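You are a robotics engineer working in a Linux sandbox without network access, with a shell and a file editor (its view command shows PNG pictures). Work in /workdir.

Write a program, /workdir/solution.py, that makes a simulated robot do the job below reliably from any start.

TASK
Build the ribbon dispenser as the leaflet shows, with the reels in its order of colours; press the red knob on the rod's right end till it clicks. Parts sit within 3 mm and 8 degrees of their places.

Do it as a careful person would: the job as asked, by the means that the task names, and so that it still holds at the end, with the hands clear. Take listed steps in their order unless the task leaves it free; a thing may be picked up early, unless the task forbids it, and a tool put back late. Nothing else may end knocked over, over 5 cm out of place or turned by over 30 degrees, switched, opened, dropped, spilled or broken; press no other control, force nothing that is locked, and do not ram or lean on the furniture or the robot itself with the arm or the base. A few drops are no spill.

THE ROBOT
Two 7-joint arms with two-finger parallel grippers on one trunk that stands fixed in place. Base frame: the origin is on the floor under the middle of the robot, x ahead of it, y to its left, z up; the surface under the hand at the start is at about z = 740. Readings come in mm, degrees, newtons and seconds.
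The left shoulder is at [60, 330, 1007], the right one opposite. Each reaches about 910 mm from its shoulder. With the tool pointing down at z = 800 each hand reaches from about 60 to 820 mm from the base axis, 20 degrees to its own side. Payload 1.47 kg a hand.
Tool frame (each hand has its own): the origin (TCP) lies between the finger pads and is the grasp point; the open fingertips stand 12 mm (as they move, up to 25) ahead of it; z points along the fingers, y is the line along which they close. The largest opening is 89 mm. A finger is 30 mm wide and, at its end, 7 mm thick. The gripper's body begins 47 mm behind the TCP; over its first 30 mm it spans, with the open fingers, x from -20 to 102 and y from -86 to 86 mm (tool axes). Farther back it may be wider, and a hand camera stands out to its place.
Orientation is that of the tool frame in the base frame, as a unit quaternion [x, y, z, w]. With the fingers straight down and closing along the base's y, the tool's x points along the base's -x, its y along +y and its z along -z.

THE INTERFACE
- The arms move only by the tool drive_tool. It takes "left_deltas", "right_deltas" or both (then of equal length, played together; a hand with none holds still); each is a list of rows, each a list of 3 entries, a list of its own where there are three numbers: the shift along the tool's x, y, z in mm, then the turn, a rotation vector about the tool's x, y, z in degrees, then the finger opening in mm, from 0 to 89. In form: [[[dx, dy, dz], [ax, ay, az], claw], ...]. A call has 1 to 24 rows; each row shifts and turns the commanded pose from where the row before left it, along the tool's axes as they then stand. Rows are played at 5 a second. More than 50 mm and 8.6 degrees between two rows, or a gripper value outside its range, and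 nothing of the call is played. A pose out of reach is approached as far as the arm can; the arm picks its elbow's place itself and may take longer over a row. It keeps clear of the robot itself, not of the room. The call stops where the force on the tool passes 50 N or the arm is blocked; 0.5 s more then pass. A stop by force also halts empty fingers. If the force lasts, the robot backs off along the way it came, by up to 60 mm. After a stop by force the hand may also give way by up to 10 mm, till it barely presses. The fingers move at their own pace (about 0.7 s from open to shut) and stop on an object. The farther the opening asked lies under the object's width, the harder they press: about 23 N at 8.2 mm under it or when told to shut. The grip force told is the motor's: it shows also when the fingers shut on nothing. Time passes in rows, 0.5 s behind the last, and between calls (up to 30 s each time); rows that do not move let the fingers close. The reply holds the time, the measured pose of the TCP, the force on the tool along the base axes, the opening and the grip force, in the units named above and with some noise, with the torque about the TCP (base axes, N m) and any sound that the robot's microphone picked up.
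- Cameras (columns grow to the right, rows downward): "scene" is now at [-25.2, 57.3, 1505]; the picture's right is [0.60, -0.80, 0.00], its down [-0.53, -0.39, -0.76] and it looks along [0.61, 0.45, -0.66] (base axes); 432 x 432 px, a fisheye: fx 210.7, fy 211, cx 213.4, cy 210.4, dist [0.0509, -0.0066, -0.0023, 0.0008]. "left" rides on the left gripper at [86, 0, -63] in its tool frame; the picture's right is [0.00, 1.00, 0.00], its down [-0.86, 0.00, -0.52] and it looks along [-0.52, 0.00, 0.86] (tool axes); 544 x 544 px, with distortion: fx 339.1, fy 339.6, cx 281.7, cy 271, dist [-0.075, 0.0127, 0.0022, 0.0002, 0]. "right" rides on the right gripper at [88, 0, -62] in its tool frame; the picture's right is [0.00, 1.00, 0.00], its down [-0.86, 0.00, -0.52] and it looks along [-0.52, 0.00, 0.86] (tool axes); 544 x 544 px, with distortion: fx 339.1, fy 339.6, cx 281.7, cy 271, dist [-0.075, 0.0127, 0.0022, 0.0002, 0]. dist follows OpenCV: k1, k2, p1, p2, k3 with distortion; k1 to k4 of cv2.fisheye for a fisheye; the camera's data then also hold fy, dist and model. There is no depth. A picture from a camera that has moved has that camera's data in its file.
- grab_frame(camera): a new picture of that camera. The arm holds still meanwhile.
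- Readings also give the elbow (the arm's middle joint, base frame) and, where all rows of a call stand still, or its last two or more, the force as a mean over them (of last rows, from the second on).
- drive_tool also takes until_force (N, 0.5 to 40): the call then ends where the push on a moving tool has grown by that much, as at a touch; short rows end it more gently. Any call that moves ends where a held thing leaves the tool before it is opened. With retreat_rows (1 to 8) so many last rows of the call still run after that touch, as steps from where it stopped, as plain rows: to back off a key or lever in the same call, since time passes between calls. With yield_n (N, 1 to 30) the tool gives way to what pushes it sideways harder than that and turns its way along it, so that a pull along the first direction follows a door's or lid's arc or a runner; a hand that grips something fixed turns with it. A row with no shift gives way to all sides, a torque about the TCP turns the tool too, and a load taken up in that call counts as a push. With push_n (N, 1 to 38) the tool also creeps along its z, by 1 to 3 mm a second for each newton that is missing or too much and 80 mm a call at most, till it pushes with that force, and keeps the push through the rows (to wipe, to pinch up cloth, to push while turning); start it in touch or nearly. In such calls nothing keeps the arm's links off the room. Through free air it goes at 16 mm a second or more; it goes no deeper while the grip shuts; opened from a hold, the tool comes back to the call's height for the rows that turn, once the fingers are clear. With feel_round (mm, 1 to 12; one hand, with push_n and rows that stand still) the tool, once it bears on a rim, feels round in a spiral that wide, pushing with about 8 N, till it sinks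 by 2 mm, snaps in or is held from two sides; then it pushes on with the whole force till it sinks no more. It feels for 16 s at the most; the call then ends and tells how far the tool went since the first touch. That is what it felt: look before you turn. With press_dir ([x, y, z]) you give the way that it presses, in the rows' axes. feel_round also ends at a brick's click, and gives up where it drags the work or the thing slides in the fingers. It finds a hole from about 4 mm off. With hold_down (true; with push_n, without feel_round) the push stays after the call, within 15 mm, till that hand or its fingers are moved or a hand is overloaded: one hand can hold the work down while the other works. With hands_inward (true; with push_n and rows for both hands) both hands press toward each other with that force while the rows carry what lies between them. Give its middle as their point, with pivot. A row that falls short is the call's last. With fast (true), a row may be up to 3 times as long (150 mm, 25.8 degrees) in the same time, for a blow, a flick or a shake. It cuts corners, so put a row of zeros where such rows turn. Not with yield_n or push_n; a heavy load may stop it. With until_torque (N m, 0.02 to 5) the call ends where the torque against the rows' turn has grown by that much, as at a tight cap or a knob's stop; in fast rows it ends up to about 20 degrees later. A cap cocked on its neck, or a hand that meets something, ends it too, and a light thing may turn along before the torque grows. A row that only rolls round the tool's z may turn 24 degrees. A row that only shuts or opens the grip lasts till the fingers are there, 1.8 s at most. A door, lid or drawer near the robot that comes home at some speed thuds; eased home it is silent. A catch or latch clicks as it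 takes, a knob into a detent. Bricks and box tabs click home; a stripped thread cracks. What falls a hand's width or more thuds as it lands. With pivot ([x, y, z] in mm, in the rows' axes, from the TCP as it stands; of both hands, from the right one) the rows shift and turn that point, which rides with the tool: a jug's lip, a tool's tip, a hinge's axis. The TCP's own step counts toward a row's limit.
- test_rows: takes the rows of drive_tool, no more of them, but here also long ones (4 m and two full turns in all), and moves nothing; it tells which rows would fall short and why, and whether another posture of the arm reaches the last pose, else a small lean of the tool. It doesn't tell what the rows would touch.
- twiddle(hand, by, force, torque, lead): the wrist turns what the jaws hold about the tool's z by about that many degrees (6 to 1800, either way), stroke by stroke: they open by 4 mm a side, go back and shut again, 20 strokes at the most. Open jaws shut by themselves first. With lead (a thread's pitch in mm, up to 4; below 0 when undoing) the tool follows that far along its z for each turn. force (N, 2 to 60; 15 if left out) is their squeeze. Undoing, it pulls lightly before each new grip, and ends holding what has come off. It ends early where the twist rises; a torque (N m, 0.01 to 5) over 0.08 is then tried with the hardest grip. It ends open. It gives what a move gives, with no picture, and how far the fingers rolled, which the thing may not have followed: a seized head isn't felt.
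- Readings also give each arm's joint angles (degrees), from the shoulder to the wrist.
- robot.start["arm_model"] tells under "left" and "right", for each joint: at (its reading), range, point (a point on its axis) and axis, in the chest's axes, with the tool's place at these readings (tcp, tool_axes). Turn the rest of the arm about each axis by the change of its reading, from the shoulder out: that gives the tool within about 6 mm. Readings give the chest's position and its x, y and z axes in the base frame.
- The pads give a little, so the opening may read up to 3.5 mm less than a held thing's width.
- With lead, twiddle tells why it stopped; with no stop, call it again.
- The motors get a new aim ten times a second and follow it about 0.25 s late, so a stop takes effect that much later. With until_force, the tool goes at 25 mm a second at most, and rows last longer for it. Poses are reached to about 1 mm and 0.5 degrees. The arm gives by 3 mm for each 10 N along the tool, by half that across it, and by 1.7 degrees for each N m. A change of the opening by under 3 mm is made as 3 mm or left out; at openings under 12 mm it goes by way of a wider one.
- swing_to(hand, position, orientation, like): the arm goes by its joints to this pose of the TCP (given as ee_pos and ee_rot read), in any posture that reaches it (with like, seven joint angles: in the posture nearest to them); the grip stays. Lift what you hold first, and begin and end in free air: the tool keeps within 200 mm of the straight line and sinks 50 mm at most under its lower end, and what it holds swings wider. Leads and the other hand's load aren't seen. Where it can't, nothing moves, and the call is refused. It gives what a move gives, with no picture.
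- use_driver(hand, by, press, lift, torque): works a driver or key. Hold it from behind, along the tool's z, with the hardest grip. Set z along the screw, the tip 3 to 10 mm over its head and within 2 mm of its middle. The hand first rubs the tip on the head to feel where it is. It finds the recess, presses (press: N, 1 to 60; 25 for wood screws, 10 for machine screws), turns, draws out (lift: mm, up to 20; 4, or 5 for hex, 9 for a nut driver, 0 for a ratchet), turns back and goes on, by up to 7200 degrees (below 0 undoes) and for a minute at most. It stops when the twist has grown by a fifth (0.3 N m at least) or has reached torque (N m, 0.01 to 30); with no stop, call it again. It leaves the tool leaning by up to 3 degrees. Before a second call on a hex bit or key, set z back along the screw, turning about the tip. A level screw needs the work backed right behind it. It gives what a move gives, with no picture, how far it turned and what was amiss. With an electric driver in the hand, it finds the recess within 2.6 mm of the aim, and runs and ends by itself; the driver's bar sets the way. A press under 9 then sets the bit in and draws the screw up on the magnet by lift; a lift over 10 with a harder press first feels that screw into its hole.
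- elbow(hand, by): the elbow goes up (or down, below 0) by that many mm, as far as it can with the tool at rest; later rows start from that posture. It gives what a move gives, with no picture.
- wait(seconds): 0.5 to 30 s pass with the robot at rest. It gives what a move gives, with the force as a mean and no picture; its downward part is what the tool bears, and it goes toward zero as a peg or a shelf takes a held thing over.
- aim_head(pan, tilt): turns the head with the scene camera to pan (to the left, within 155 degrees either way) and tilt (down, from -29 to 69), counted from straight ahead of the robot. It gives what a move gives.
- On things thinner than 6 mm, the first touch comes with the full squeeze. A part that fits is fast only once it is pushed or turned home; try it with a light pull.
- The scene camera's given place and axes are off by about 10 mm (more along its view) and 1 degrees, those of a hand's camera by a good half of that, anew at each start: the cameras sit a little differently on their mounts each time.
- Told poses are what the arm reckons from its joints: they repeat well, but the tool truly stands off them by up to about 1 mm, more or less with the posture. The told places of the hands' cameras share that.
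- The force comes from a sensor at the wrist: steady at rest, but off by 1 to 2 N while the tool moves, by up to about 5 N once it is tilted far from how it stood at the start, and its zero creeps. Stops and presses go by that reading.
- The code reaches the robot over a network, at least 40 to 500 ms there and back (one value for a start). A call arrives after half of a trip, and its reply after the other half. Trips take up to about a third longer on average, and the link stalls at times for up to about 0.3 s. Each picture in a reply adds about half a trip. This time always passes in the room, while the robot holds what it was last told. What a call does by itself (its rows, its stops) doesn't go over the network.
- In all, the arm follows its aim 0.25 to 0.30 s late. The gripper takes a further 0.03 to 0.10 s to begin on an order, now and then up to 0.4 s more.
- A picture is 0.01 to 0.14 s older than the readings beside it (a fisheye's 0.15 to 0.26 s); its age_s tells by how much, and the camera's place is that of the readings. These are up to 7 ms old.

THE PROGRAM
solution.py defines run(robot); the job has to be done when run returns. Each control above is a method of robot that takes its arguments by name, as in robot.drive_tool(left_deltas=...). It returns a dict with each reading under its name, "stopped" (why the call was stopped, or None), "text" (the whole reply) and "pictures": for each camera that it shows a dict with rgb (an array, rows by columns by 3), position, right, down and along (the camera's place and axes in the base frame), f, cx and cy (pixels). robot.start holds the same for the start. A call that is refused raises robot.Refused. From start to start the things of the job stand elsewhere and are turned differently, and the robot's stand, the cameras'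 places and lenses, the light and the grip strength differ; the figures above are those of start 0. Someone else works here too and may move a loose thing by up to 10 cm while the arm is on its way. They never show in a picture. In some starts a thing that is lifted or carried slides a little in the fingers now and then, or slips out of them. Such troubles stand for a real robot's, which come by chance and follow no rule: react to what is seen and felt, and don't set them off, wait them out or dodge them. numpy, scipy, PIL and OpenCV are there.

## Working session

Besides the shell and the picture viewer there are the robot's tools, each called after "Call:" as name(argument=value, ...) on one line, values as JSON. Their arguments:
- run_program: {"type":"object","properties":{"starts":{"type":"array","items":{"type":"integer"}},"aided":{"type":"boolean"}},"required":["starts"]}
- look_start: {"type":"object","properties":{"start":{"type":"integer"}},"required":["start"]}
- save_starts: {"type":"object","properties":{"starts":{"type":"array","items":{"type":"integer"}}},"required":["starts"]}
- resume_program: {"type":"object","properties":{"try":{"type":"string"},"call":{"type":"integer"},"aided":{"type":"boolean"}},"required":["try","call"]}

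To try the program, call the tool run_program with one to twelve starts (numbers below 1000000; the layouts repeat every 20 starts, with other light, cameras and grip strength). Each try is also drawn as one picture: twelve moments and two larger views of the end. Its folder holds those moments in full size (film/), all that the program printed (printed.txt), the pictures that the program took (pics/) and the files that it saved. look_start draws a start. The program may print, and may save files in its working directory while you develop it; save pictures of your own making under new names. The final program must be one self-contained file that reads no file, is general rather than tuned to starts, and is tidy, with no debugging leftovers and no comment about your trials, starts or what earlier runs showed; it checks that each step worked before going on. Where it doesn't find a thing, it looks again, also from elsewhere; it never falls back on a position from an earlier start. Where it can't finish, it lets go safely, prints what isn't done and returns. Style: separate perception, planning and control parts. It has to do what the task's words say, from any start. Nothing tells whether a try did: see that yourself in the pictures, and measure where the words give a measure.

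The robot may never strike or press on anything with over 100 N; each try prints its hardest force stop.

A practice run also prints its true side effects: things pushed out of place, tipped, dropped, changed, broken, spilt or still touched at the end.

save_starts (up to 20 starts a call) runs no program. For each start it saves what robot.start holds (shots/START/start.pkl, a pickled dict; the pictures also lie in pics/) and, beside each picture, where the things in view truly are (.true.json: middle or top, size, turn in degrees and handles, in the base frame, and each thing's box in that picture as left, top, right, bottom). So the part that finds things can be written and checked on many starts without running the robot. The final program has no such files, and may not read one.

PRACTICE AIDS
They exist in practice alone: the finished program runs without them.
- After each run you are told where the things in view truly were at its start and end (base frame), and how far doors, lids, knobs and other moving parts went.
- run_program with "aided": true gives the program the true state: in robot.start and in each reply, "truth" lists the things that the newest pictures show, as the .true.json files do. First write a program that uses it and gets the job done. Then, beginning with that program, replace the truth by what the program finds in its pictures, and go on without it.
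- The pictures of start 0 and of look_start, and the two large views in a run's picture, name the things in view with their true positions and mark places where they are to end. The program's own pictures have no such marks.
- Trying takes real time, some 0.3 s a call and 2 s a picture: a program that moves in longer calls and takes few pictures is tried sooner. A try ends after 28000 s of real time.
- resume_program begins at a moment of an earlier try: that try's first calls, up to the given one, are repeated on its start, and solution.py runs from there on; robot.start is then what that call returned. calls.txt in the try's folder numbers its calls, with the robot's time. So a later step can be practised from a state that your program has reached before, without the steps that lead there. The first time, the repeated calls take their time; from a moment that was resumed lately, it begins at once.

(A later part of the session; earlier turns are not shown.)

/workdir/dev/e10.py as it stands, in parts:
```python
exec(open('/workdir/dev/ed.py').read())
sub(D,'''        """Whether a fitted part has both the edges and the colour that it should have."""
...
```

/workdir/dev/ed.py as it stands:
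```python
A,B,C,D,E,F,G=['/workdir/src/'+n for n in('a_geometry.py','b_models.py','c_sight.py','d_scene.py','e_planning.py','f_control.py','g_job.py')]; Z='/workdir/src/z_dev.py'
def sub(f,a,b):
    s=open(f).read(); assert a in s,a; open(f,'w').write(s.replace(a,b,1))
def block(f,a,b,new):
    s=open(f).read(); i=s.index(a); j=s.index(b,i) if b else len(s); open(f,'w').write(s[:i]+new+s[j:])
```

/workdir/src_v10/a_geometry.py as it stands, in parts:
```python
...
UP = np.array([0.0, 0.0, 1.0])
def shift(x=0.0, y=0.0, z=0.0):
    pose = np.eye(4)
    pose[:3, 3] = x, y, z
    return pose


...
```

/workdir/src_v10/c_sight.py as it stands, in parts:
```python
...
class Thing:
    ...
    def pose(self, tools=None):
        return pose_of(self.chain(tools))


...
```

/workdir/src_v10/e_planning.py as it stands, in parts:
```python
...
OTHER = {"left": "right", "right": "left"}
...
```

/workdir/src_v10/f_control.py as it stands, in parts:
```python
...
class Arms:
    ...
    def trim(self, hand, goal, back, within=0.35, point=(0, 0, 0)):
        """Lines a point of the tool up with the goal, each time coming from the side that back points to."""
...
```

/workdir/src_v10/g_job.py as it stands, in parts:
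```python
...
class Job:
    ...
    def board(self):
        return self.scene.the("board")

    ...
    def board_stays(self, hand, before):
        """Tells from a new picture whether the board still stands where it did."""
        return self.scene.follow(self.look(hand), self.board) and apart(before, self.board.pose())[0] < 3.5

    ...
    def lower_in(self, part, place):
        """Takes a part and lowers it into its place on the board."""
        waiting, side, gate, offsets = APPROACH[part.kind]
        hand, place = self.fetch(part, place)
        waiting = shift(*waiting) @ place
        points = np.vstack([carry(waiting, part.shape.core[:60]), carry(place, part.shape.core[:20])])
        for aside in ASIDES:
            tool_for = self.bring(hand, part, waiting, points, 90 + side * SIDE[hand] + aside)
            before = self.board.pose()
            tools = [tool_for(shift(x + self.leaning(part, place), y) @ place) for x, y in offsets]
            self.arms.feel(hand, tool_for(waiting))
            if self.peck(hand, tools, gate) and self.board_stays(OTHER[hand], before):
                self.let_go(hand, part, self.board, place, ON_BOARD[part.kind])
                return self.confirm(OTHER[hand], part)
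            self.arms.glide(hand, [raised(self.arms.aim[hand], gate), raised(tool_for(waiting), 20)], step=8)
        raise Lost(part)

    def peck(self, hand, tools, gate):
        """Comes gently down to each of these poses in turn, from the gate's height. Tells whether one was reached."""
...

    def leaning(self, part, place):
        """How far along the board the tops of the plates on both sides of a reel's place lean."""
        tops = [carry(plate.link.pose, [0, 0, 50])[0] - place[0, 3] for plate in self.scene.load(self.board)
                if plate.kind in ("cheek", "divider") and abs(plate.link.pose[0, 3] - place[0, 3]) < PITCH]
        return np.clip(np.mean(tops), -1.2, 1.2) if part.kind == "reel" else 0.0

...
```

View /workdir/pics/a.png

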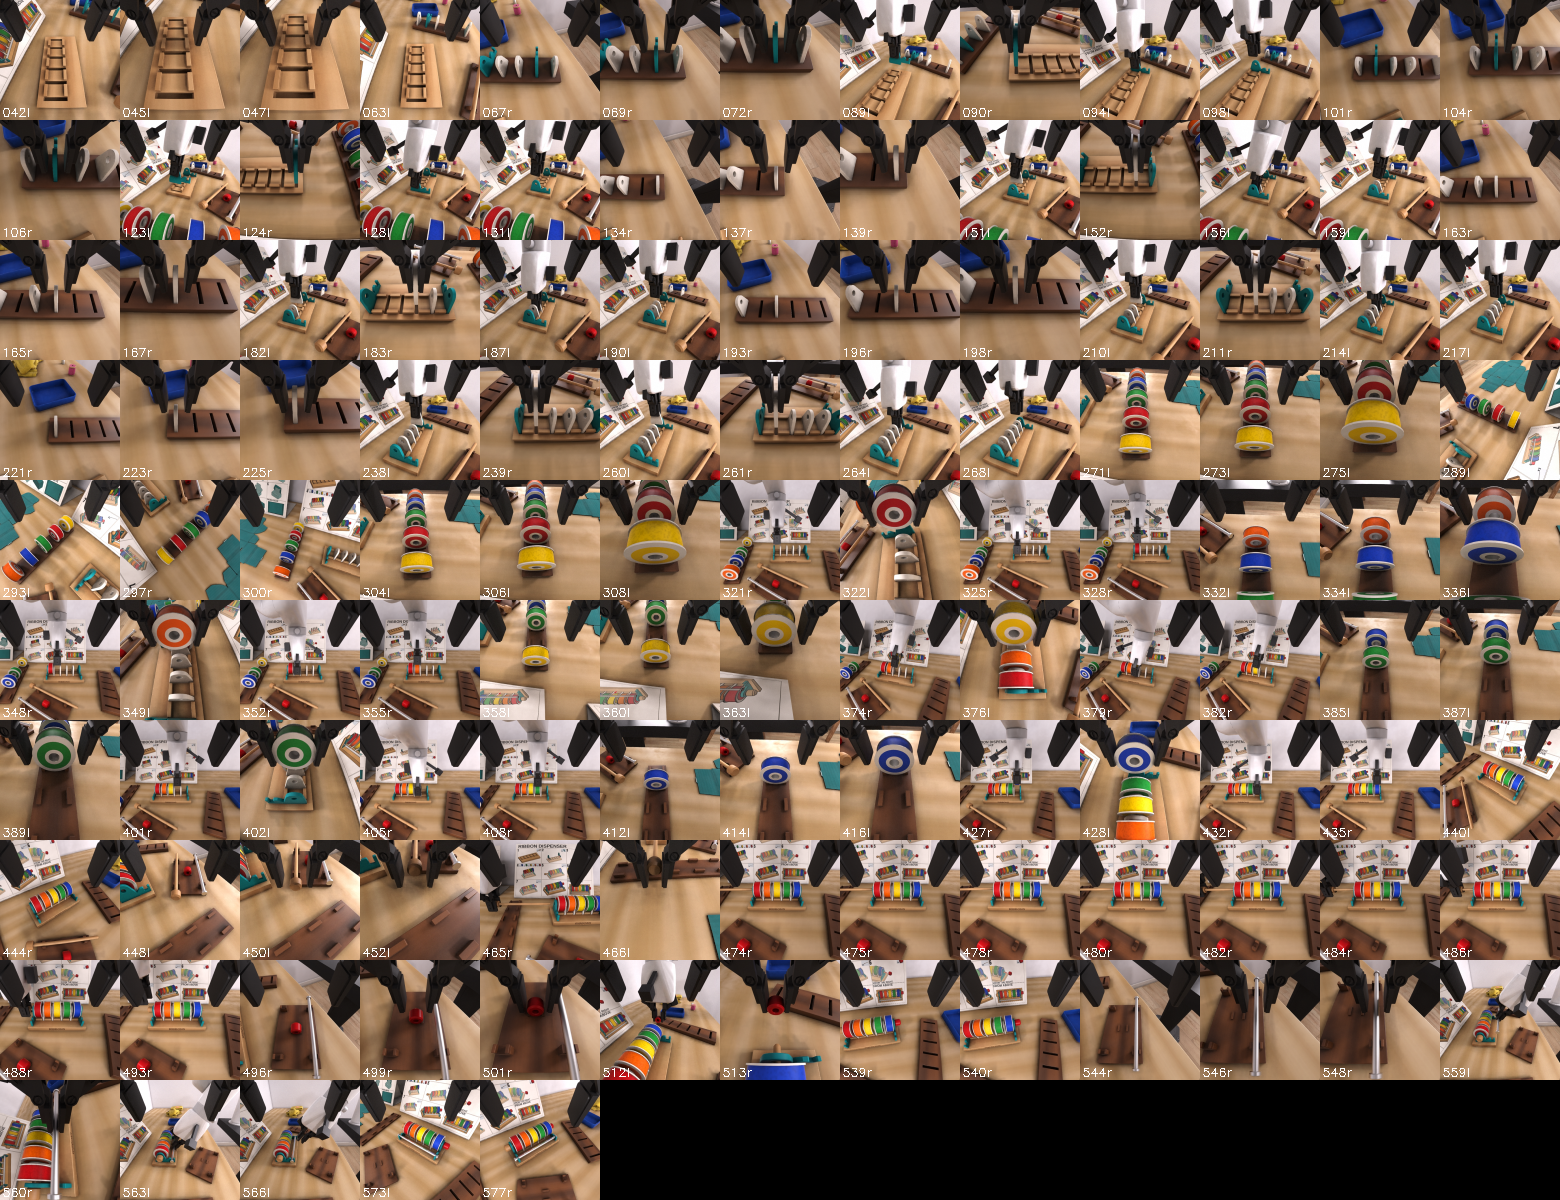

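```bash
cd /workdir && sed -n 150,185p src/e_planning.py; sed -n 205,262p src/b_models.py; sed -n 262,300p src/e_planning.py; ls runs/035_start177*; tail -45 runs/035_start177*/calls.txt | cut -c1-220
```

```text
BAR_HOLDS = [hold for x in (0, -30, 30) for past, extra in ((4.5, 0), (1.8, 8))
             for hold in holds((x, 0, 0), (past,), 8, (0,), extra=extra + abs(x) / 8)]
GRIPS = {
    "board": Grip(58, 44, 58, holds((0, SLOT_Y, 15), (0,), 44, (0, 180)), AS_IS, weight=3.0),
    "cheek": Grip(24, 6, 18, holds((0, 0, 42), (20, 16, 12, 4), 6, (-90, 90), PLATE_LEANS), AS_IS, PLATE_PLAY),
    "divider": Grip(24, 6, 18, holds((0, 0, 42), (20, 16, 12, 4), 6, (-90,), PLATE_LEANS), EITHER_FACE, PLATE_PLAY),
    "reel": Grip(70, 56, 66, holds((0, 0, 0), (22, 17, 12, 7), 56, (0,), (0, 10, 20, -10, -20)), ROLLED_EITHER_END,
                 (3, 0.2, 3, 0, 5, 0.7), 1.0),
    "rod": Grip(36, 22, 36, holds(ROD_HEAD, (20, 14, 9), 22, (0,)) + holds(ROD_HEAD, (14, 9), 22, (180,), extra=10),
                ROLLED, (3, 1.2, 5, 0, 3, 0.7), 0.35),
    "knob": Grip(29, 22, 36, KNOB_HOLDS, ROLLED, (3, 0.2, 3, 0, 5, 1)),
    "bar": Grip(22, 8, 13, BAR_HOLDS, ROLLED_EITHER_END, (3, 0.2, 3, 0, 3, 0.5), 0.6),
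}
BAR_WAYS = np.array([turn(x=35) @ way for way in EITHER_FACE])      # the hand leans away from the reels

# Where a part that lies badly can be pinched: the point between the fingers, the ways across, the width, how far the
# fingertips go past the point, and a cost, which is high where little room is left for the other hand to take over.
THROUGH, SIDEWAYS, UPRIGHT = np.eye(3)[:, None]
RADIAL = [way[:3, 1] for way in ROLLED[:24:2]]
PLATE_PINCHES = [((0, 0, 27), UPRIGHT, 54, (6, 2, 0.5), 6), ((0, 0, 7), THROUGH, 6, (7, 0), 0),
                 ((0, 0, 30), THROUGH, 6, (7, 0), 6)]
PINCHES = {
    "cheek": [((0, -15, 12.3), SIDEWAYS, 74, (6, 2, 0.5), 0), ((0, -42, 20), UPRIGHT, 18.7, (6, 2, 0.5), 0),
              ((0, -42, 16), THROUGH, 6, (7, 0), 2)] + PLATE_PINCHES,
    "divider": [((0, 0, z), SIDEWAYS, 44, (6, 2, 0.5), price) for z, price in ((7, 0), (12, 2))] + PLATE_PINCHES,
    "reel": [((0, 0, 0), RADIAL, 56, (7, 0), 0), ((0, 0, 0), THROUGH, 22, (-8, -16), 6)],
    "rod": [((x, 0, 0), RADIAL, 8, (3.5, 1.5), price) for x, price in ((25, 0), (70, 1), (-30, 6))],
    "knob": [((-3, 0, 0), RADIAL, 22, (0,), 10), ((0, 0, 0), RADIAL, 22, (7, 3), 16),
             ((0, 0, 0), THROUGH, 19, (7, 3), 16)],
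    "bar": [((x, 0, 0), RADIAL, 8, (4.5, 1.8), 0) for x in (-64, 64)],
}


def rescues(part):
    """Grips for a part that lies badly, from above as far as its pose allows."""
    up = part.pose()[2, :3]
    return round_shape(profile, profile + [(-KNOB_HALF, 5.2)], [profile[1:3], profile[2:4]],
                       [(-KNOB_HALF, KNOB_HALF, 11)])


def bar_shape():
    profile = [(-86.5, 6.5), (-83.5, 6.5), (-83.49, 3.8), (83.49, 3.8), (83.5, 6.5), (86.5, 6.5)]
    return round_shape(profile, profile[:2] + profile[4:], [profile[i:i + 2] for i in (0, 2, 4)],
                       [(-86.5, -83.5, 6.5), (-83.5, 83.5, 4), (83.5, 86.5, 6.5)])


def fingers_shape():
    """The dark outline that the open fingers show to their own camera, in the tool frame."""
    creases, boxes = [], []
    for side in (-1, 1):
        inner, outer = 45.2 * side, 52.1 * side
        creases += [[(-16, inner, 7.7), (-16, inner, -21.9)], [(-12, inner, 11.7), (12, inner, 11.7)],
                    [(16, outer, 8.1), (16, outer, -3.9)], [(14, 47.2 * side, 12.3), (14, 50.7 * side, 12.3)]]
        boxes.append(Box([-16, inner, -30], [16, outer, 12.3]))
    return Shape(creases, lambda x, y, z: np.zeros(np.shape(x), bool), boxes)


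SHAPES = {
    "board": board_shape(),
    "reel holder": holder_shape(128, 28, 8, [Box([-122, -24, 8], [122, 24, 15])]),
    "plate holder": holder_shape(112, 32, 14, []),
    "rod holder": holder_shape(75, 45, 8, [Box([x, y, 8], [x + 12, y + 18, 25]) for x in (-63, 51) for y in (-41, 23)]),
    "cheek": plate_shape(arm=True),
    "divider": plate_shape(arm=False),
    "reel": reel_shape(),
    "rod": rod_shape(),
    "knob": knob_shape(),
    "bar": bar_shape(),
    "fingers": fingers_shape(),
}

LEAFLET = Box([-214, -50, -90], [214, 310, 2])      # a leaflet and its stand: y runs up the sheet, z out of it
SPACING = {"board": PITCH, "reel holder": 54.0, "plate holder": 37.6}
# The seats of each holder: the kinds of part that a seat may hold, and the seat's place.
SEATS = {
    "reel holder": [(("reel",), shift(SPACING["reel holder"] * (i - 2), 0, 38)) for i in range(5)],
    "plate holder": [(("divider", "cheek"), shift(SPACING["plate holder"] * (i - 2.5), 0, 4)) for i in range(6)],
    "rod holder": [(("rod",), shift(-2, 32, 24)), (("knob",), shift(0, 0, 19)), (("bar",), shift(0, -32, 24))],
}


def places():
    """Where the parts belong on the board: the slots and the bays from left to right, then rod, knob and bar."""
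    return ([shift(PITCH * (i - 2.5), SLOT_Y, SLOT_FLOOR) for i in range(6)],
            [shift(PITCH * (i - 2), SLOT_Y, AXLE_Z) for i in range(5)],
            shift(-CHEEK_FACE - 1 - ROD_NECK, SLOT_Y, AXLE_Z), shift(CHEEK_FACE + KNOB_HALF + 1, SLOT_Y, AXLE_Z),
            shift(0, BAR_Y, BAR_Z))


SLOTS, BAYS, ROD_PLACE, KNOB_PLACE, BAR_PLACE = places()
ALL_PLACES = {"cheek": SLOTS[::5], "divider": SLOTS[1:5], "reel": BAYS, "rod": [ROD_PLACE], "knob": [KNOB_PLACE],
              "bar": [BAR_PLACE]}


                break
            price += sum(12 * np.exp(-sum(apart(tools[i], tool)) / 25) for tool in self.balked)
            for back, share in ((0, 1.0), (9, 0.3), (30, 0.2), (60, 0.3)):
                if price + share * strain(hand, backed(tools[i], back)) >= best[0]:
                    break
                price += share * self.cost(hand, backed(tools[i], back), body, boxes)
            else:
                best = min(best, (price, ways[i]), key=lambda option: option[0])
        return best

    def place_way(self, hand, part, place, hold, bound=np.inf):
        grip = GRIPS[part.kind]
        ways, without = grip.ways, [part]
        if part.kind == "bar":
            ways, without = BAR_WAYS, [part] + self.scene.all_of("reel")
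        pose = self.scene.the("board").pose() @ place
        return self.best_way(hand, pose, ways, hold, hand_skin(grip.release), self.fixtures(without), bound)

    def grasp(self, hand, part, grips, sequel, bound):
        """The cost, the grip, the turn of the part and the hold on it that are best, with the cost of their sequel."""
        best, boxes = (bound, None, None, None), self.fixtures([part])
        for grip in grips:
            body = hand_skin(grip.opening, grip.width)
            for price, hold in grip.holds:
                if price >= best[0]:
                    break
                cost, way = self.best_way(hand, part.pose(), grip.ways, hold, body, boxes, best[0] - price)
                if way is not None:
                    cost += price + sequel(grip, hold, best[0] - price - cost) + 1e-6
                    best = min(best, (cost, grip, way, hold), key=lambda option: option[0])
        return best

    def direct(self, hand, part, place, bound=HOPELESS):
        """The grasp that best suits both taking a part and putting it in its place."""
        return self.grasp(hand, part, [GRIPS[part.kind]],
                          lambda _, hold, left: self.place_way(hand, part, place, hold, left)[0], bound)

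    def rescue(self, hand, part, handovers, bound=HOPELESS):
        """The best grasp for just taking a part up; if it can be, such that one of the handovers can follow."""
calls.txt
film
film.png
pics
printed.txt
solution.py
483 867.4 s drive_tool
484 869.6 s drive_tool
485 871.9 s drive_tool
486 873.3 s test_rows
487 878.8 s drive_tool
488 881.6 s drive_tool
489 881.7 s grab_frame
490 881.9 s grab_frame
491 887.1 s drive_tool
492 891.3 s drive_tool
493 891.4 s grab_frame
494 895.0 s drive_tool
495 895.1 s grab_frame
496 897.1 s drive_tool
497 897.2 s grab_frame
498 898.7 s drive_tool
499 900.1 s drive_tool
500 902.8 s drive_tool
501 905.4 s drive_tool
502 906.6 s drive_tool
503 906.9 s test_rows
504 909.8 s drive_tool
505 911.4 s drive_tool
506 912.4 s test_rows
507 915.0 s drive_tool
508 915.1 s grab_frame
509 915.3 s grab_frame
510 918.8 s drive_tool
511 923.2 s drive_tool
512 923.4 s grab_frame
513 925.9 s drive_tool
514 927.7 s drive_tool
515 927.8 s grab_frame
516 932.8 s drive_tool
517 933.9 s elbow
518 934.2 s test_rows
519 939.6 s drive_tool
520 942.6 s drive_tool
521 942.8 s grab_frame
522 946.3 s drive_tool
523 946.6 s test_rows
524 950.6 s drive_tool
525 950.7 s grab_frame
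526 954.6 s drive_tool
527 958.1 s drive_tool
```

View /workdir/pics/b.png

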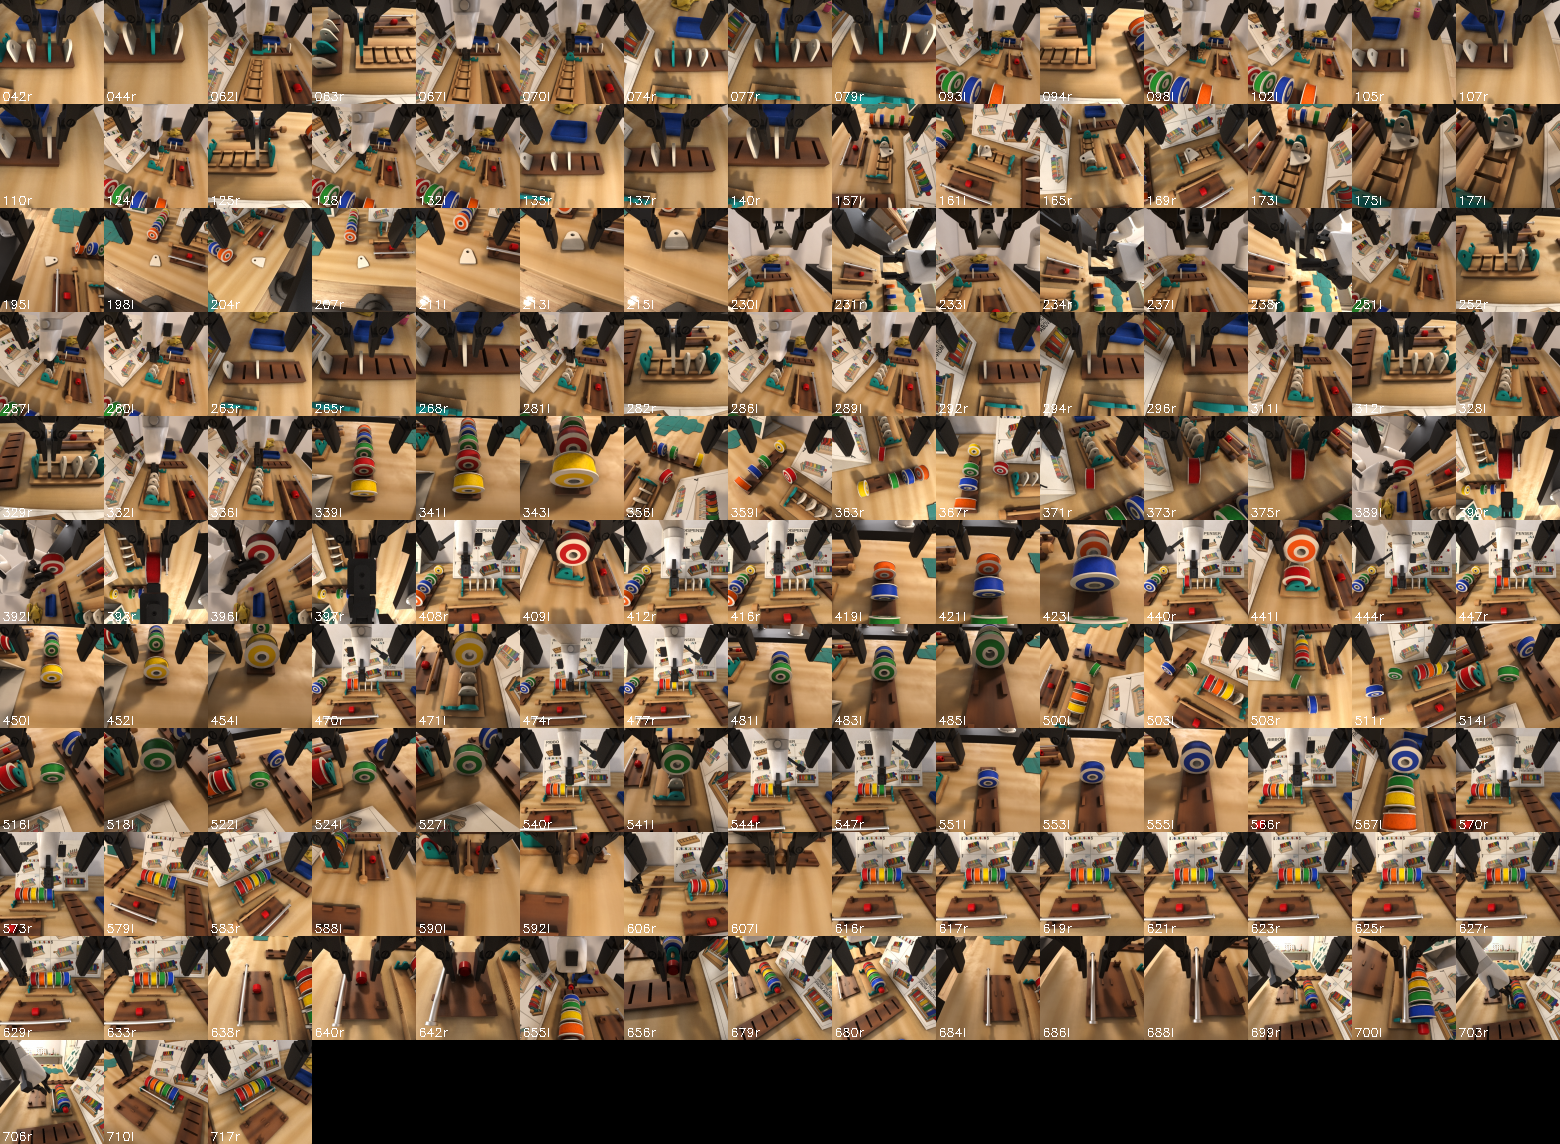

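```bash
cd /workdir && cat src/z_dev.py; cat dev/build.py; ls dev; tail -40 runs/032_start141*/log.txt | cut -c1-230
```

```text
# ======================= development only =======================
import pickle, time, base64, zlib, traceback, os
np.set_printoptions(precision=2, suppress=True, linewidth=200)
DEV = dict(calls=0, log=[], job=None, snaps=[], truth=None, t0=time.time())
def log(*a):
    j = DEV['job']
    DEV['log'].append('[%d %.0f] ' % (DEV['calls'], j.arms.reading['t'] if j else 0) + ' '.join(str(x) for x in a))
def state_of(job):
    S = job.scene; L = lambda l: (l.pose, l.mean, l.spread)
    par = lambda t: t.parent if t.parent in HANDS else -1 if t.parent is S.table else S.things.index(t.parent)
    return dict(things=[(t.kind, par(t), L(t.link), t.colour) for t in S.things], mounts={h: L(S.mounts[h]) for h in HANDS},
                lenses={h: S.lenses[h].error for h in HANDS}, table=L(S.table.link), leaflets=S.leaflets,
                order=[S.things.index(r) for r in job.order] if job.order else None, aim=dict(job.arms.aim), claw=dict(job.arms.claw), holding=dict(job.arms.holding),
                extra={k: copy.deepcopy(v) for k, v in vars(job).items() if k not in ('arms', 'scene', 'planner', 'tools', 'latest', 'order')},
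                reading={k: v for k, v in job.arms.reading.items() if k not in ('pictures', 'truth', 'arm_model')})
def restore(job, st):
    S = job.scene
    def setl(l, v): l.pose, l.mean, l.spread = v
    S.things = [Thing(k, None, np.eye(4), (0,) * 6) for k, *_ in st['things']]
    for t, (k, p, l, c) in zip(S.things, st['things']):
        t.parent = p if p in HANDS else S.table if p == -1 else S.things[p]; setl(t.link, l); t.colour = c
    for h in HANDS: setl(S.mounts[h], st['mounts'][h]); S.lenses[h].error = st['lenses'][h]
    setl(S.table.link, st['table']); S.leaflets = st['leaflets']
    job.order = [S.things[i] for i in st['order']] if st['order'] else None
    job.arms.aim, job.arms.claw = dict(st['aim']), dict(st['claw'])
    vars(job).update(st['extra']); job.arms.holding = dict(st.get('holding', {}))
class Rec:
    def __init__(s, robot): s.r = robot; s.start = robot.start; s.Refused = robot.Refused
    def __getattr__(s, name):
        def call(**kw):
            DEV['calls'] += 1
            out = getattr(s.r, name)(**kw)
            if out.get('truth'): DEV['truth'] = out['truth']
            DEV['last'] = out
            return out
        return call
def _wrap(cls, name, after=None, before=None):
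    f = getattr(cls, name)
    def g(self, *a, **k):
        if before: before(self, *a, **k)
        out = f(self, *a, **k)
        if after: after(self, out, *a, **k)
        return out
    setattr(cls, name, g)
KNOWN = ('t:', 'left', 'right', 'chest', 'head pan')
def _played(A, out, hand, poses, **o):
    if not poses: return
    e = untwist(inverse(poses[-1]) @ A.pose(hand)); e[:3] = A.pose(hand)[:3, 3] - poses[-1][:3, 3]
    extra = [l for l in A.reading['text'].split('\n') if not l.startswith(KNOWN) and not l.startswith('stopped')]
    log(' ', hand[0], len(poses), o or '', 'p', A.pose(hand)[:3, 3].round(1), 'e', e.round(1), 'F', A.force(hand), 'w', A.width(hand), 'STOP ' + out[:70] if out else '', *extra)
_wrap(Arms, 'play', _played)
def _driven(A, out, legs, **o):
    if len(legs) > 1: log('  both', o.get('push_n'), *[x for h in HANDS for x in (A.pose(h)[:3, 3].round(1), A.force(h))], A.reading['stopped'], 'snaps', A.snaps)
_wrap(Arms, 'drive', _driven)
_wrap(Arms, 'can_play', lambda A, out, h, p: out or log('cannot', h, p[-1][:3, 3].round(), DEV['last']['text'][:150]))
_re = Arms.raise_elbow
def _relb(A, h):
    n, e = DEV['calls'], A.reading[h + '_elbow']; _re(A, h)
    if 0 and DEV['calls'] > n: log('  elbow', h, np.round(e), np.round(A.reading[h + '_elbow']), np.round(A.reading[h + '_joint angles']), (A.pose(h) - A.aim[h])[:3, 3].round(1))
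Arms.raise_elbow = _relb
_ch = Arms.check_holds
def _chk(A):
    try: _ch(A)
    except Slipped as e:
        log('SLIPPED', e.hand, A.pose(e.hand)[:3, 3].round(), A.reading['stopped']); raise
Arms.check_holds = _chk
def _looked(job, out, *hands):
    n = DEV['calls'] - len(hands)
    for v in out: n += 1; v.n = n
    DEV['snaps'].append(dict(call=DEV['calls'], state=state_of(job), truth=DEV['truth'], views=[dict(n=v.n, hand=v.hand, pic={k: x for k, x in v.picture.items() if k != 'rgb'}, openings=v.openings, tools={h: [l.pose for l in c] for h, c in v.tools.items()}) for v in out]))
_wrap(Job, 'look', _looked)
def _ns(views): return [v.n for v in views]
def _pp(p): return '%s yaw %.1f' % (p[:3, 3].round(1), yaw_of(p))
_wrap(Scene, 'follow', lambda S, out, views, c: log('follow', _ns(views), c.kind, out, _pp(c.pose()), 'moved', c.link.strayed()[[0, 1, 5]], 'agree %.2f' % agreement(traces_of(views, [c] + S.load(c), S.things)), 'slack', *[views[0].tools[v.hand][1].strayed() for v in views]))
_wrap(Scene, 'gauge', lambda S, out, views, p: log('gauge', _ns(views), p.kind, out, untwist(DEV['job'].hold[p.parent] @ p.link.pose), 'agree', *['%.2f' % agreement(traces_of([v], [p], S.things)) for v in views]))
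_wrap(Scene, 'sees', lambda S, out, views, p: log('sees', _ns(views), p.kind, out, p.link.strayed(), 'agree %.2f' % agreement(traces_of(views, [p], S.things))))
_wrap(Scene, 'find', lambda S, out, views, k: log('find', k, out, _pp(S.the(k).pose()) if out else ''))
_tb = Scene.tell_bore
def _tell(v, k): _tb(v, k); log('bore', _ns(v), k.link.pose[:3, 0].round(1))
Scene.tell_bore = staticmethod(_tell)
_wrap(Scene, 'reconcile', lambda S, out, views, t: [log('RECONCILED', v.n, v.tools[v.hand][1].mean[:3, 3].round(1)) for v in views if len(views) > 1 and np.linalg.norm(v.tools[v.hand][1].mean[:3, 3]) > 1.5])
_wrap(Scene, 'seek', lambda S, out, views, p, *a: log('seek', _ns(views), p.kind, p.colour, out, carry(p.pose(), p.shape.middle).round(1), 'x', p.pose()[:3, 0].round(2), 'z', p.pose()[:3, 2].round(2), 'agree %.2f' % agreement(traces_of(views[:4], [p], S.things)), 'truth', *[np.round(t['centre']) for t in DEV['truth'] or [] if p.kind in t['name'].split()[-1] and np.linalg.norm(np.array(t['centre']) - carry(p.pose(), p.shape.middle)) < 25]))
_wrap(Planner, 'shove', lambda P, out, p: log('shove', out[0], 'from', out[1][:3, 3].round(), 'by', out[2].round(), 'heading %.0f' % heading(out[1])))
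_wrap(Planner, 'site', lambda P, out, *a: log('site', _pp(out)))
for _n in ('direct', 'rescue'): _wrap(Planner, _n, lambda P, out, h, p, *a, _n=_n: out[1] and log('grasp', h, p.kind, _n, 'cost %.1f' % out[0], 'tilt %.0f' % tilt(p.pose() @ out[2] @ out[3]), 'w', out[1].width, out[1].opening, 'hold', untwist(out[3] @ inverse(FINGERS_DOWN)).round()))
_wrap(Scene, 'swung', lambda S, out, v, p: log('swung', untwist(p.link.pose @ DEV['job'].hold[p.parent]).round(1)))
_wrap(Arms, 'swing', lambda A, out, h, p: log('SWING', h, np.round(A.reading[h + '_joint angles'])))
_bld = Job.build
def _build(j):
    try: _bld(j)
    except Trouble: raise
    except Exception: print(traceback.format_exc()[-700:]); raise
Job.build = _build
_wrap(Planner, 'route', lambda P, out, h, *a: out[1] and np.isfinite(out[1]) and log('route', h, 'short', out[1]))
def _step(name):
    def before(job, *a, **k):
        log('==', name, *[x.kind for x in a if isinstance(x, Thing)], 'real %.0f cpu %.0f' % (time.time() - DEV['t0'], time.process_time()))
        DEV.setdefault('marks', {})[DEV['calls']] = (name, state_of(job))
    if hasattr(Job, name): _wrap(Job, name, before=before)
for _n in ('hand_on', 'leave', 'fetch', 'search', 'inspect', 'recover', 'set_down', 'shove'): _step(_n)
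_init = Job.__init__
def _new(job, robot):
    _init(job, robot); DEV['job'] = job
    if RESUME:
        DEV['calls'], st = pickle.loads(zlib.decompress(base64.b64decode(RESUME)))
        restore(job, st); job.arms.reading = st['reading']
        for h in HANDS: job.latest[h] = View(dict(st['pics'][h], rgb=np.zeros((544, 544, 3), np.uint8)), h, job.scene.mounts[h], job.scene.lenses[h], {g: [Link()] for g in HANDS}, {})
        job.survey = lambda: None; job.set_board = lambda *a: None
Job.__init__ = _new
_run = run
def run(robot):
    try: _run(Rec(robot))
    except Exception: print(traceback.format_exc()[-900:])
    finally:
        log('end real %.0f cpu %.0f' % (time.time() - DEV['t0'], time.process_time()))
        DEV.setdefault('marks', {})[DEV['calls']] = ('end', state_of(DEV['job']))
        open('log.txt', 'w').write('\n'.join(DEV['log']) + '\n')
        pickle.dump(dict(snaps=DEV['snaps'], marks=DEV['marks']), open('snaps.pkl', 'wb'))
        print(DEV['log'][-1])
"""build.py [final] | [RUN CALL] [extra.py]"""
import sys,glob,pickle,zlib,base64
a=sys.argv[1:]
src=''.join(open(f).read() for f in sorted(glob.glob('/workdir/src/[a-y]_*.py')))
if a[:1]!=['final']:
    extra=open(a.pop()).read() if a and a[-1].endswith('.py') else ''
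    res=None
    if a:
        d=pickle.load(open(glob.glob(f'/workdir/runs/{a[0]}*/snaps.pkl')[0],'rb')); st=d['marks'][int(a[1])][1]
        st['pics']={v['hand']:v['pic'] for s in d['snaps'] for v in s['views']}
        res=base64.b64encode(zlib.compress(pickle.dumps((int(a[1]),st)))).decode()
    src+='\nRESUME=%r\n'%res+open('/workdir/src/z_dev.py').read()+'\n'+extra
open('/workdir/solution.py','w').write(src)
compile(src,'s','exec')
ba.py
base.py
build.py
cal1_0.pkl
cal1_1.pkl
cal2_1.pkl
cal_left.pkl
cal_right.pkl
cam.py
ctl0.py
e1.py
e10.py
e2.py
e3.py
e4.py
e5.py
e6.py
e7.py
e8.py
e9.py
ed.py
ends.py
ends2.py
fit0.py
fit1.py
fit2.py
fit3.py
fitcore.py
lg.sh
lib.py
margins.py
mont.py
moves.py
q.py
sab.py
sheet.py
slides.py
snap.py
stat.sh
t1.py
t10.py
t11.py
t12.py
t13.py
t14.py
t15.py
t2.py
t20.py
t21.py
t22.py
t23.py
t24.py
t25.py
t3.py
t4.py
t5.py
t6.py
t7.py
t8.py
t9.py
[416 771] sees [416] knob True [ 0.95 -0.06  0.06 -0.   -0.48 -0.34] agree 0.62
[416 771] == fetch bar real 1296 cpu 148
[416 771] grasp left bar direct cost 8.2 tilt 0 w 8 22 hold [-0.  0. 20.  0.  0.  0.]
[416 771] grasp left bar direct cost 8.2 tilt 0 w 8 22 hold [-0.  0. 20.  0.  0.  0.]
[419 781]   l 26  p [355.2  83.  853.4] e [-0.3  0.5 -0.8  0.2 -0.1  0.2] F [0.24 0.26 0.51] w 88.9 
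[420 781] follow [420] rod holder True [386.9  89.7 739.9] yaw -75.5 moved [0.69 0.23 0.03] agree 0.78 slack [ 0.    0.    0.26 -0.02 -0.02  0.  ]
[420 781] sees [420] bar True [-0.62  0.03 -0.12  0.   -0.04 -0.24] agree 0.62
[421 785]   l 7 {'until_force': 4.0} p [355.5  82.5 800.6] e [-0.3  0.1 -0.6  0.2 -0.2 -0.2] F [0.2 0.1 0.7] w 21.6 
[422 785] follow [422] rod holder True [387.   90.1 739.9] yaw -75.4 moved [-0.3   0.22  0.17] agree 0.82 slack [ 0.   -0.   -0.06  0.02 -0.   -0.  ]
[422 785] sees [422] bar True [-0.52  0.11  0.15  0.   -0.15 -0.19] agree 0.74
[423 786]   l 3 {'until_force': 4.0} p [355.9  82.5 788.3] e [-0.1 -0.1  1.  -0.   0.2  0.1] F [0.5 0.3 0.9] w 21.6 
[424 786] follow [424] rod holder True [387.1  89.9 739.9] yaw -75.4 moved [ 0.16  0.07 -0.  ] agree 0.75 slack [-0.   -0.    0.2   0.   -0.03 -0.  ]
[424 786] sees [424] bar True [-0.48  0.15  0.18  0.   -0.1  -0.26] agree 0.62
[425 788]   l 2 {'until_force': 4.0} p [356.6  82.4 784.2] e [ 0.4  0.  -0.1 -0.   0.2 -0. ] F [0.1 0.6 0.5] w 21.6 
[426 789]   l 3  p [356.5  82.5 784.1] e [ 0.   0.1 -0.1 -0.   0.1 -0. ] F [0.1  0.62 0.45] w 7.6 
[427 792]   l 10  p [356.5  82.5 792.4] e [ 0.   0.   0.3 -0.   0.  -0. ] F [0.5  0.18 0.49] w 7.6 
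[428 795]   l 10  p [356.3  82.4 806.3] e [-0.2 -0.1 -0.  -0.   0.  -0. ] F [0.81 0.6  0.26] w 7.6 
[429 796]   l 3  p [356.1  82.1 821.9] e [-0.3 -0.3 -0.4 -0.   0.  -0. ] F [0.2 0.7 0.1] w 7.6 
[431 799]   l 8  p [482.3  43.  845.6] e [ 0.1 -0.3 -0.9  0.1 -0.3  0.3] F [0.54 0.84 0.37] w 7.6 
[432 800]   l 5 {'until_force': 4.0} p [482.8  43.5 828.8] e [ 0.6  0.2  0.3 -0.2 -0.   0.1] F [ 0.3  0.6 -0.2] w 7.6 
[434 804]   r 10  p [ 544.5 -104.7  961.2] e [-0.2  0.  -0.5 -0.2 -0.1 -0.2] F [-2.14  0.52 -0.79] w 88.9 
[436 804] follow [435, 436] board True [543.6  63.7 739.9] yaw -71.0 moved [ 0.44 -0.01  0.21] agree 0.76 slack [ 0.25 -0.02 -0.13  0.02  0.03 -0.02] [-0.28  0.2   0.26 -0.03 -0.05  0.04]
[436 804] gauge [435, 436] bar True [-0.03 -0.03  2.67  0.   -1.   -0.16] agree 0.62 0.65
[437 809]   l 2 {'until_force': 4.0} p [482.6  42.3 827.6] e [-0.5 -0.5 -0.   0.2 -0.2  0.1] F [0.4 0.7 0.4] w 7.6 
[438 813]   l 19 {'until_force': 4.0} p [504.3  48.6 783.2] e [ 0.4 -1.4  3.6  0.2 -0.   0. ] F [0.3 1.1 1.2] w 7.6 STOP stopped in row 19 (left hand): the force on the tool changed by as muc
[439 813] follow [439] board True [543.3  63.6 739.9] yaw -71.1 moved [-0.07 -0.22 -0.06] agree 0.79 slack [ 0.03 -0.    0.06 -0.01 -0.02  0.  ]
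[440 816]   l 3  p [504.1  48.5 783.4] e [-0.1 -0.5  0.2  0.1 -0.   0. ] F [-0.35  0.59  0.98] w 12.2 
[441 818]   l 6  p [476.9  40.3 823.6] e [ 0.2  0.6 -0.6  0.  -0.   0. ] F [0.5 0.5 0.6] w 13.0 
[442 818] follow [442] board True [544.2  64.4 739.9] yaw -71.3 moved [-0.41  1.15 -0.19] agree 0.72 slack [-0.06  0.   -0.13  0.01 -0.03 -0.  ]
[442 818] sees [442] bar True [-0.99 -0.74 -0.5   0.   -0.27  0.41] agree 0.46
[442 818] == inspect real 1362 cpu 157
[443 823]   r 11  p [ 370.2 -420.8  979.1] e [ 0.2 -0.8 -0.8 -0.2 -0.1 -0.3] F [-1.1  0.5 -0.8] w 88.9 
[445 827]   l 13  p [480.7  -0.6 934.2] e [ 0.4  0.2 -0.2 -0.   0.3 -0.1] F [0.28 0.31 0.5 ] w 88.9 
[448 832]   l 12  p [369.8 419.5 981.2] e [-0.2 -0.5  1.3  0.1 -0.1  0.1] F [0.8 0.  0.3] w 88.9 
[451 841]   r 38  p [454.4  77.3 933.6] e [ 0.5 -0.  -0.8  0.1 -0.2 -0.1] F [-0.8   0.61 -1.07] w 88.9 
[452 841] follow [447, 452] board True [543.7  64.  739.9] yaw -71.0 moved [ 0.19 -0.61  0.24] agree 0.68 slack [-0.08  0.21  0.12 -0.05  0.01 -0.05] [0. 0. 0. 0. 0. 0.]
[452 841] == leave real 1384 cpu 162
[453 846]   l 2  p [370.1 420.3 979.8] e [ 0.1  0.3 -0.1  0.1 -0.1  0.2] F [0.7 0.4 0.8] w 88.9 
[454 849]   r 14  p [ 369.4 -420.1  979.6] e [-0.6 -0.1 -0.3 -0.   0.2  0.1] F [-1.   0.7 -0.9] w 88.9 
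[455 851] end real 1391 cpu 162
```

View /workdir/pics/c.png

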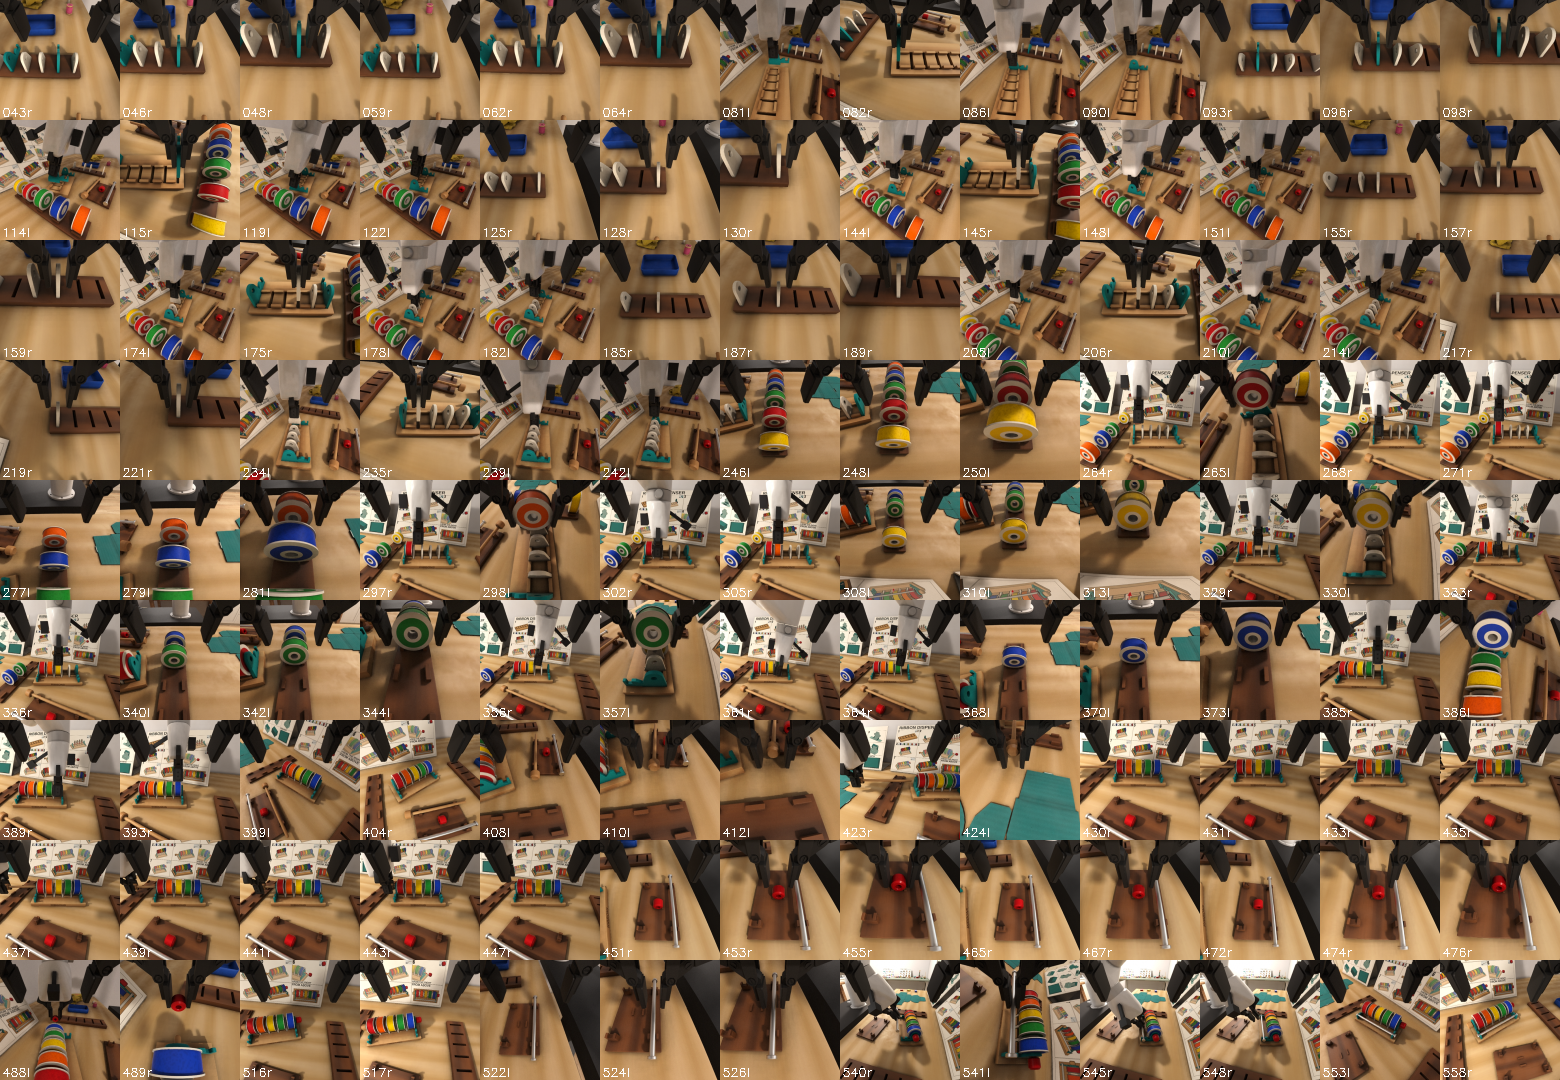

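```bash
cd /workdir && python3 - <<'E'
exec(open('/workdir/dev/ed.py').read())
sub(G,'''            if self.peck(hand, tools, gate) and self.board_stays(OTHER[hand], before):
''','''            if self.peck(hand, tools, gate) and self.board_stays(OTHER[hand], before):
                if part.kind == "bar":
                    self.centre(hand, tools[0])
''')
sub(G,'''    def leaning(self, part, place):
''','''    def centre(self, hand, tool):
        """Lines a hand up with this pose along the board, for a part that its seat does not guide that way."""
        here, along = self.arms.pose(hand), self.board.pose()[:3, 0]
        miss = (tool - here)[:3, 3] @ along
        self.arms.trim(hand, shift(*miss * along + 0.5 * UP) @ here, 3 * UP)

    def leaning(self, part, place):
''')
E
python3 dev/build.py
```

```text
(no output)
```

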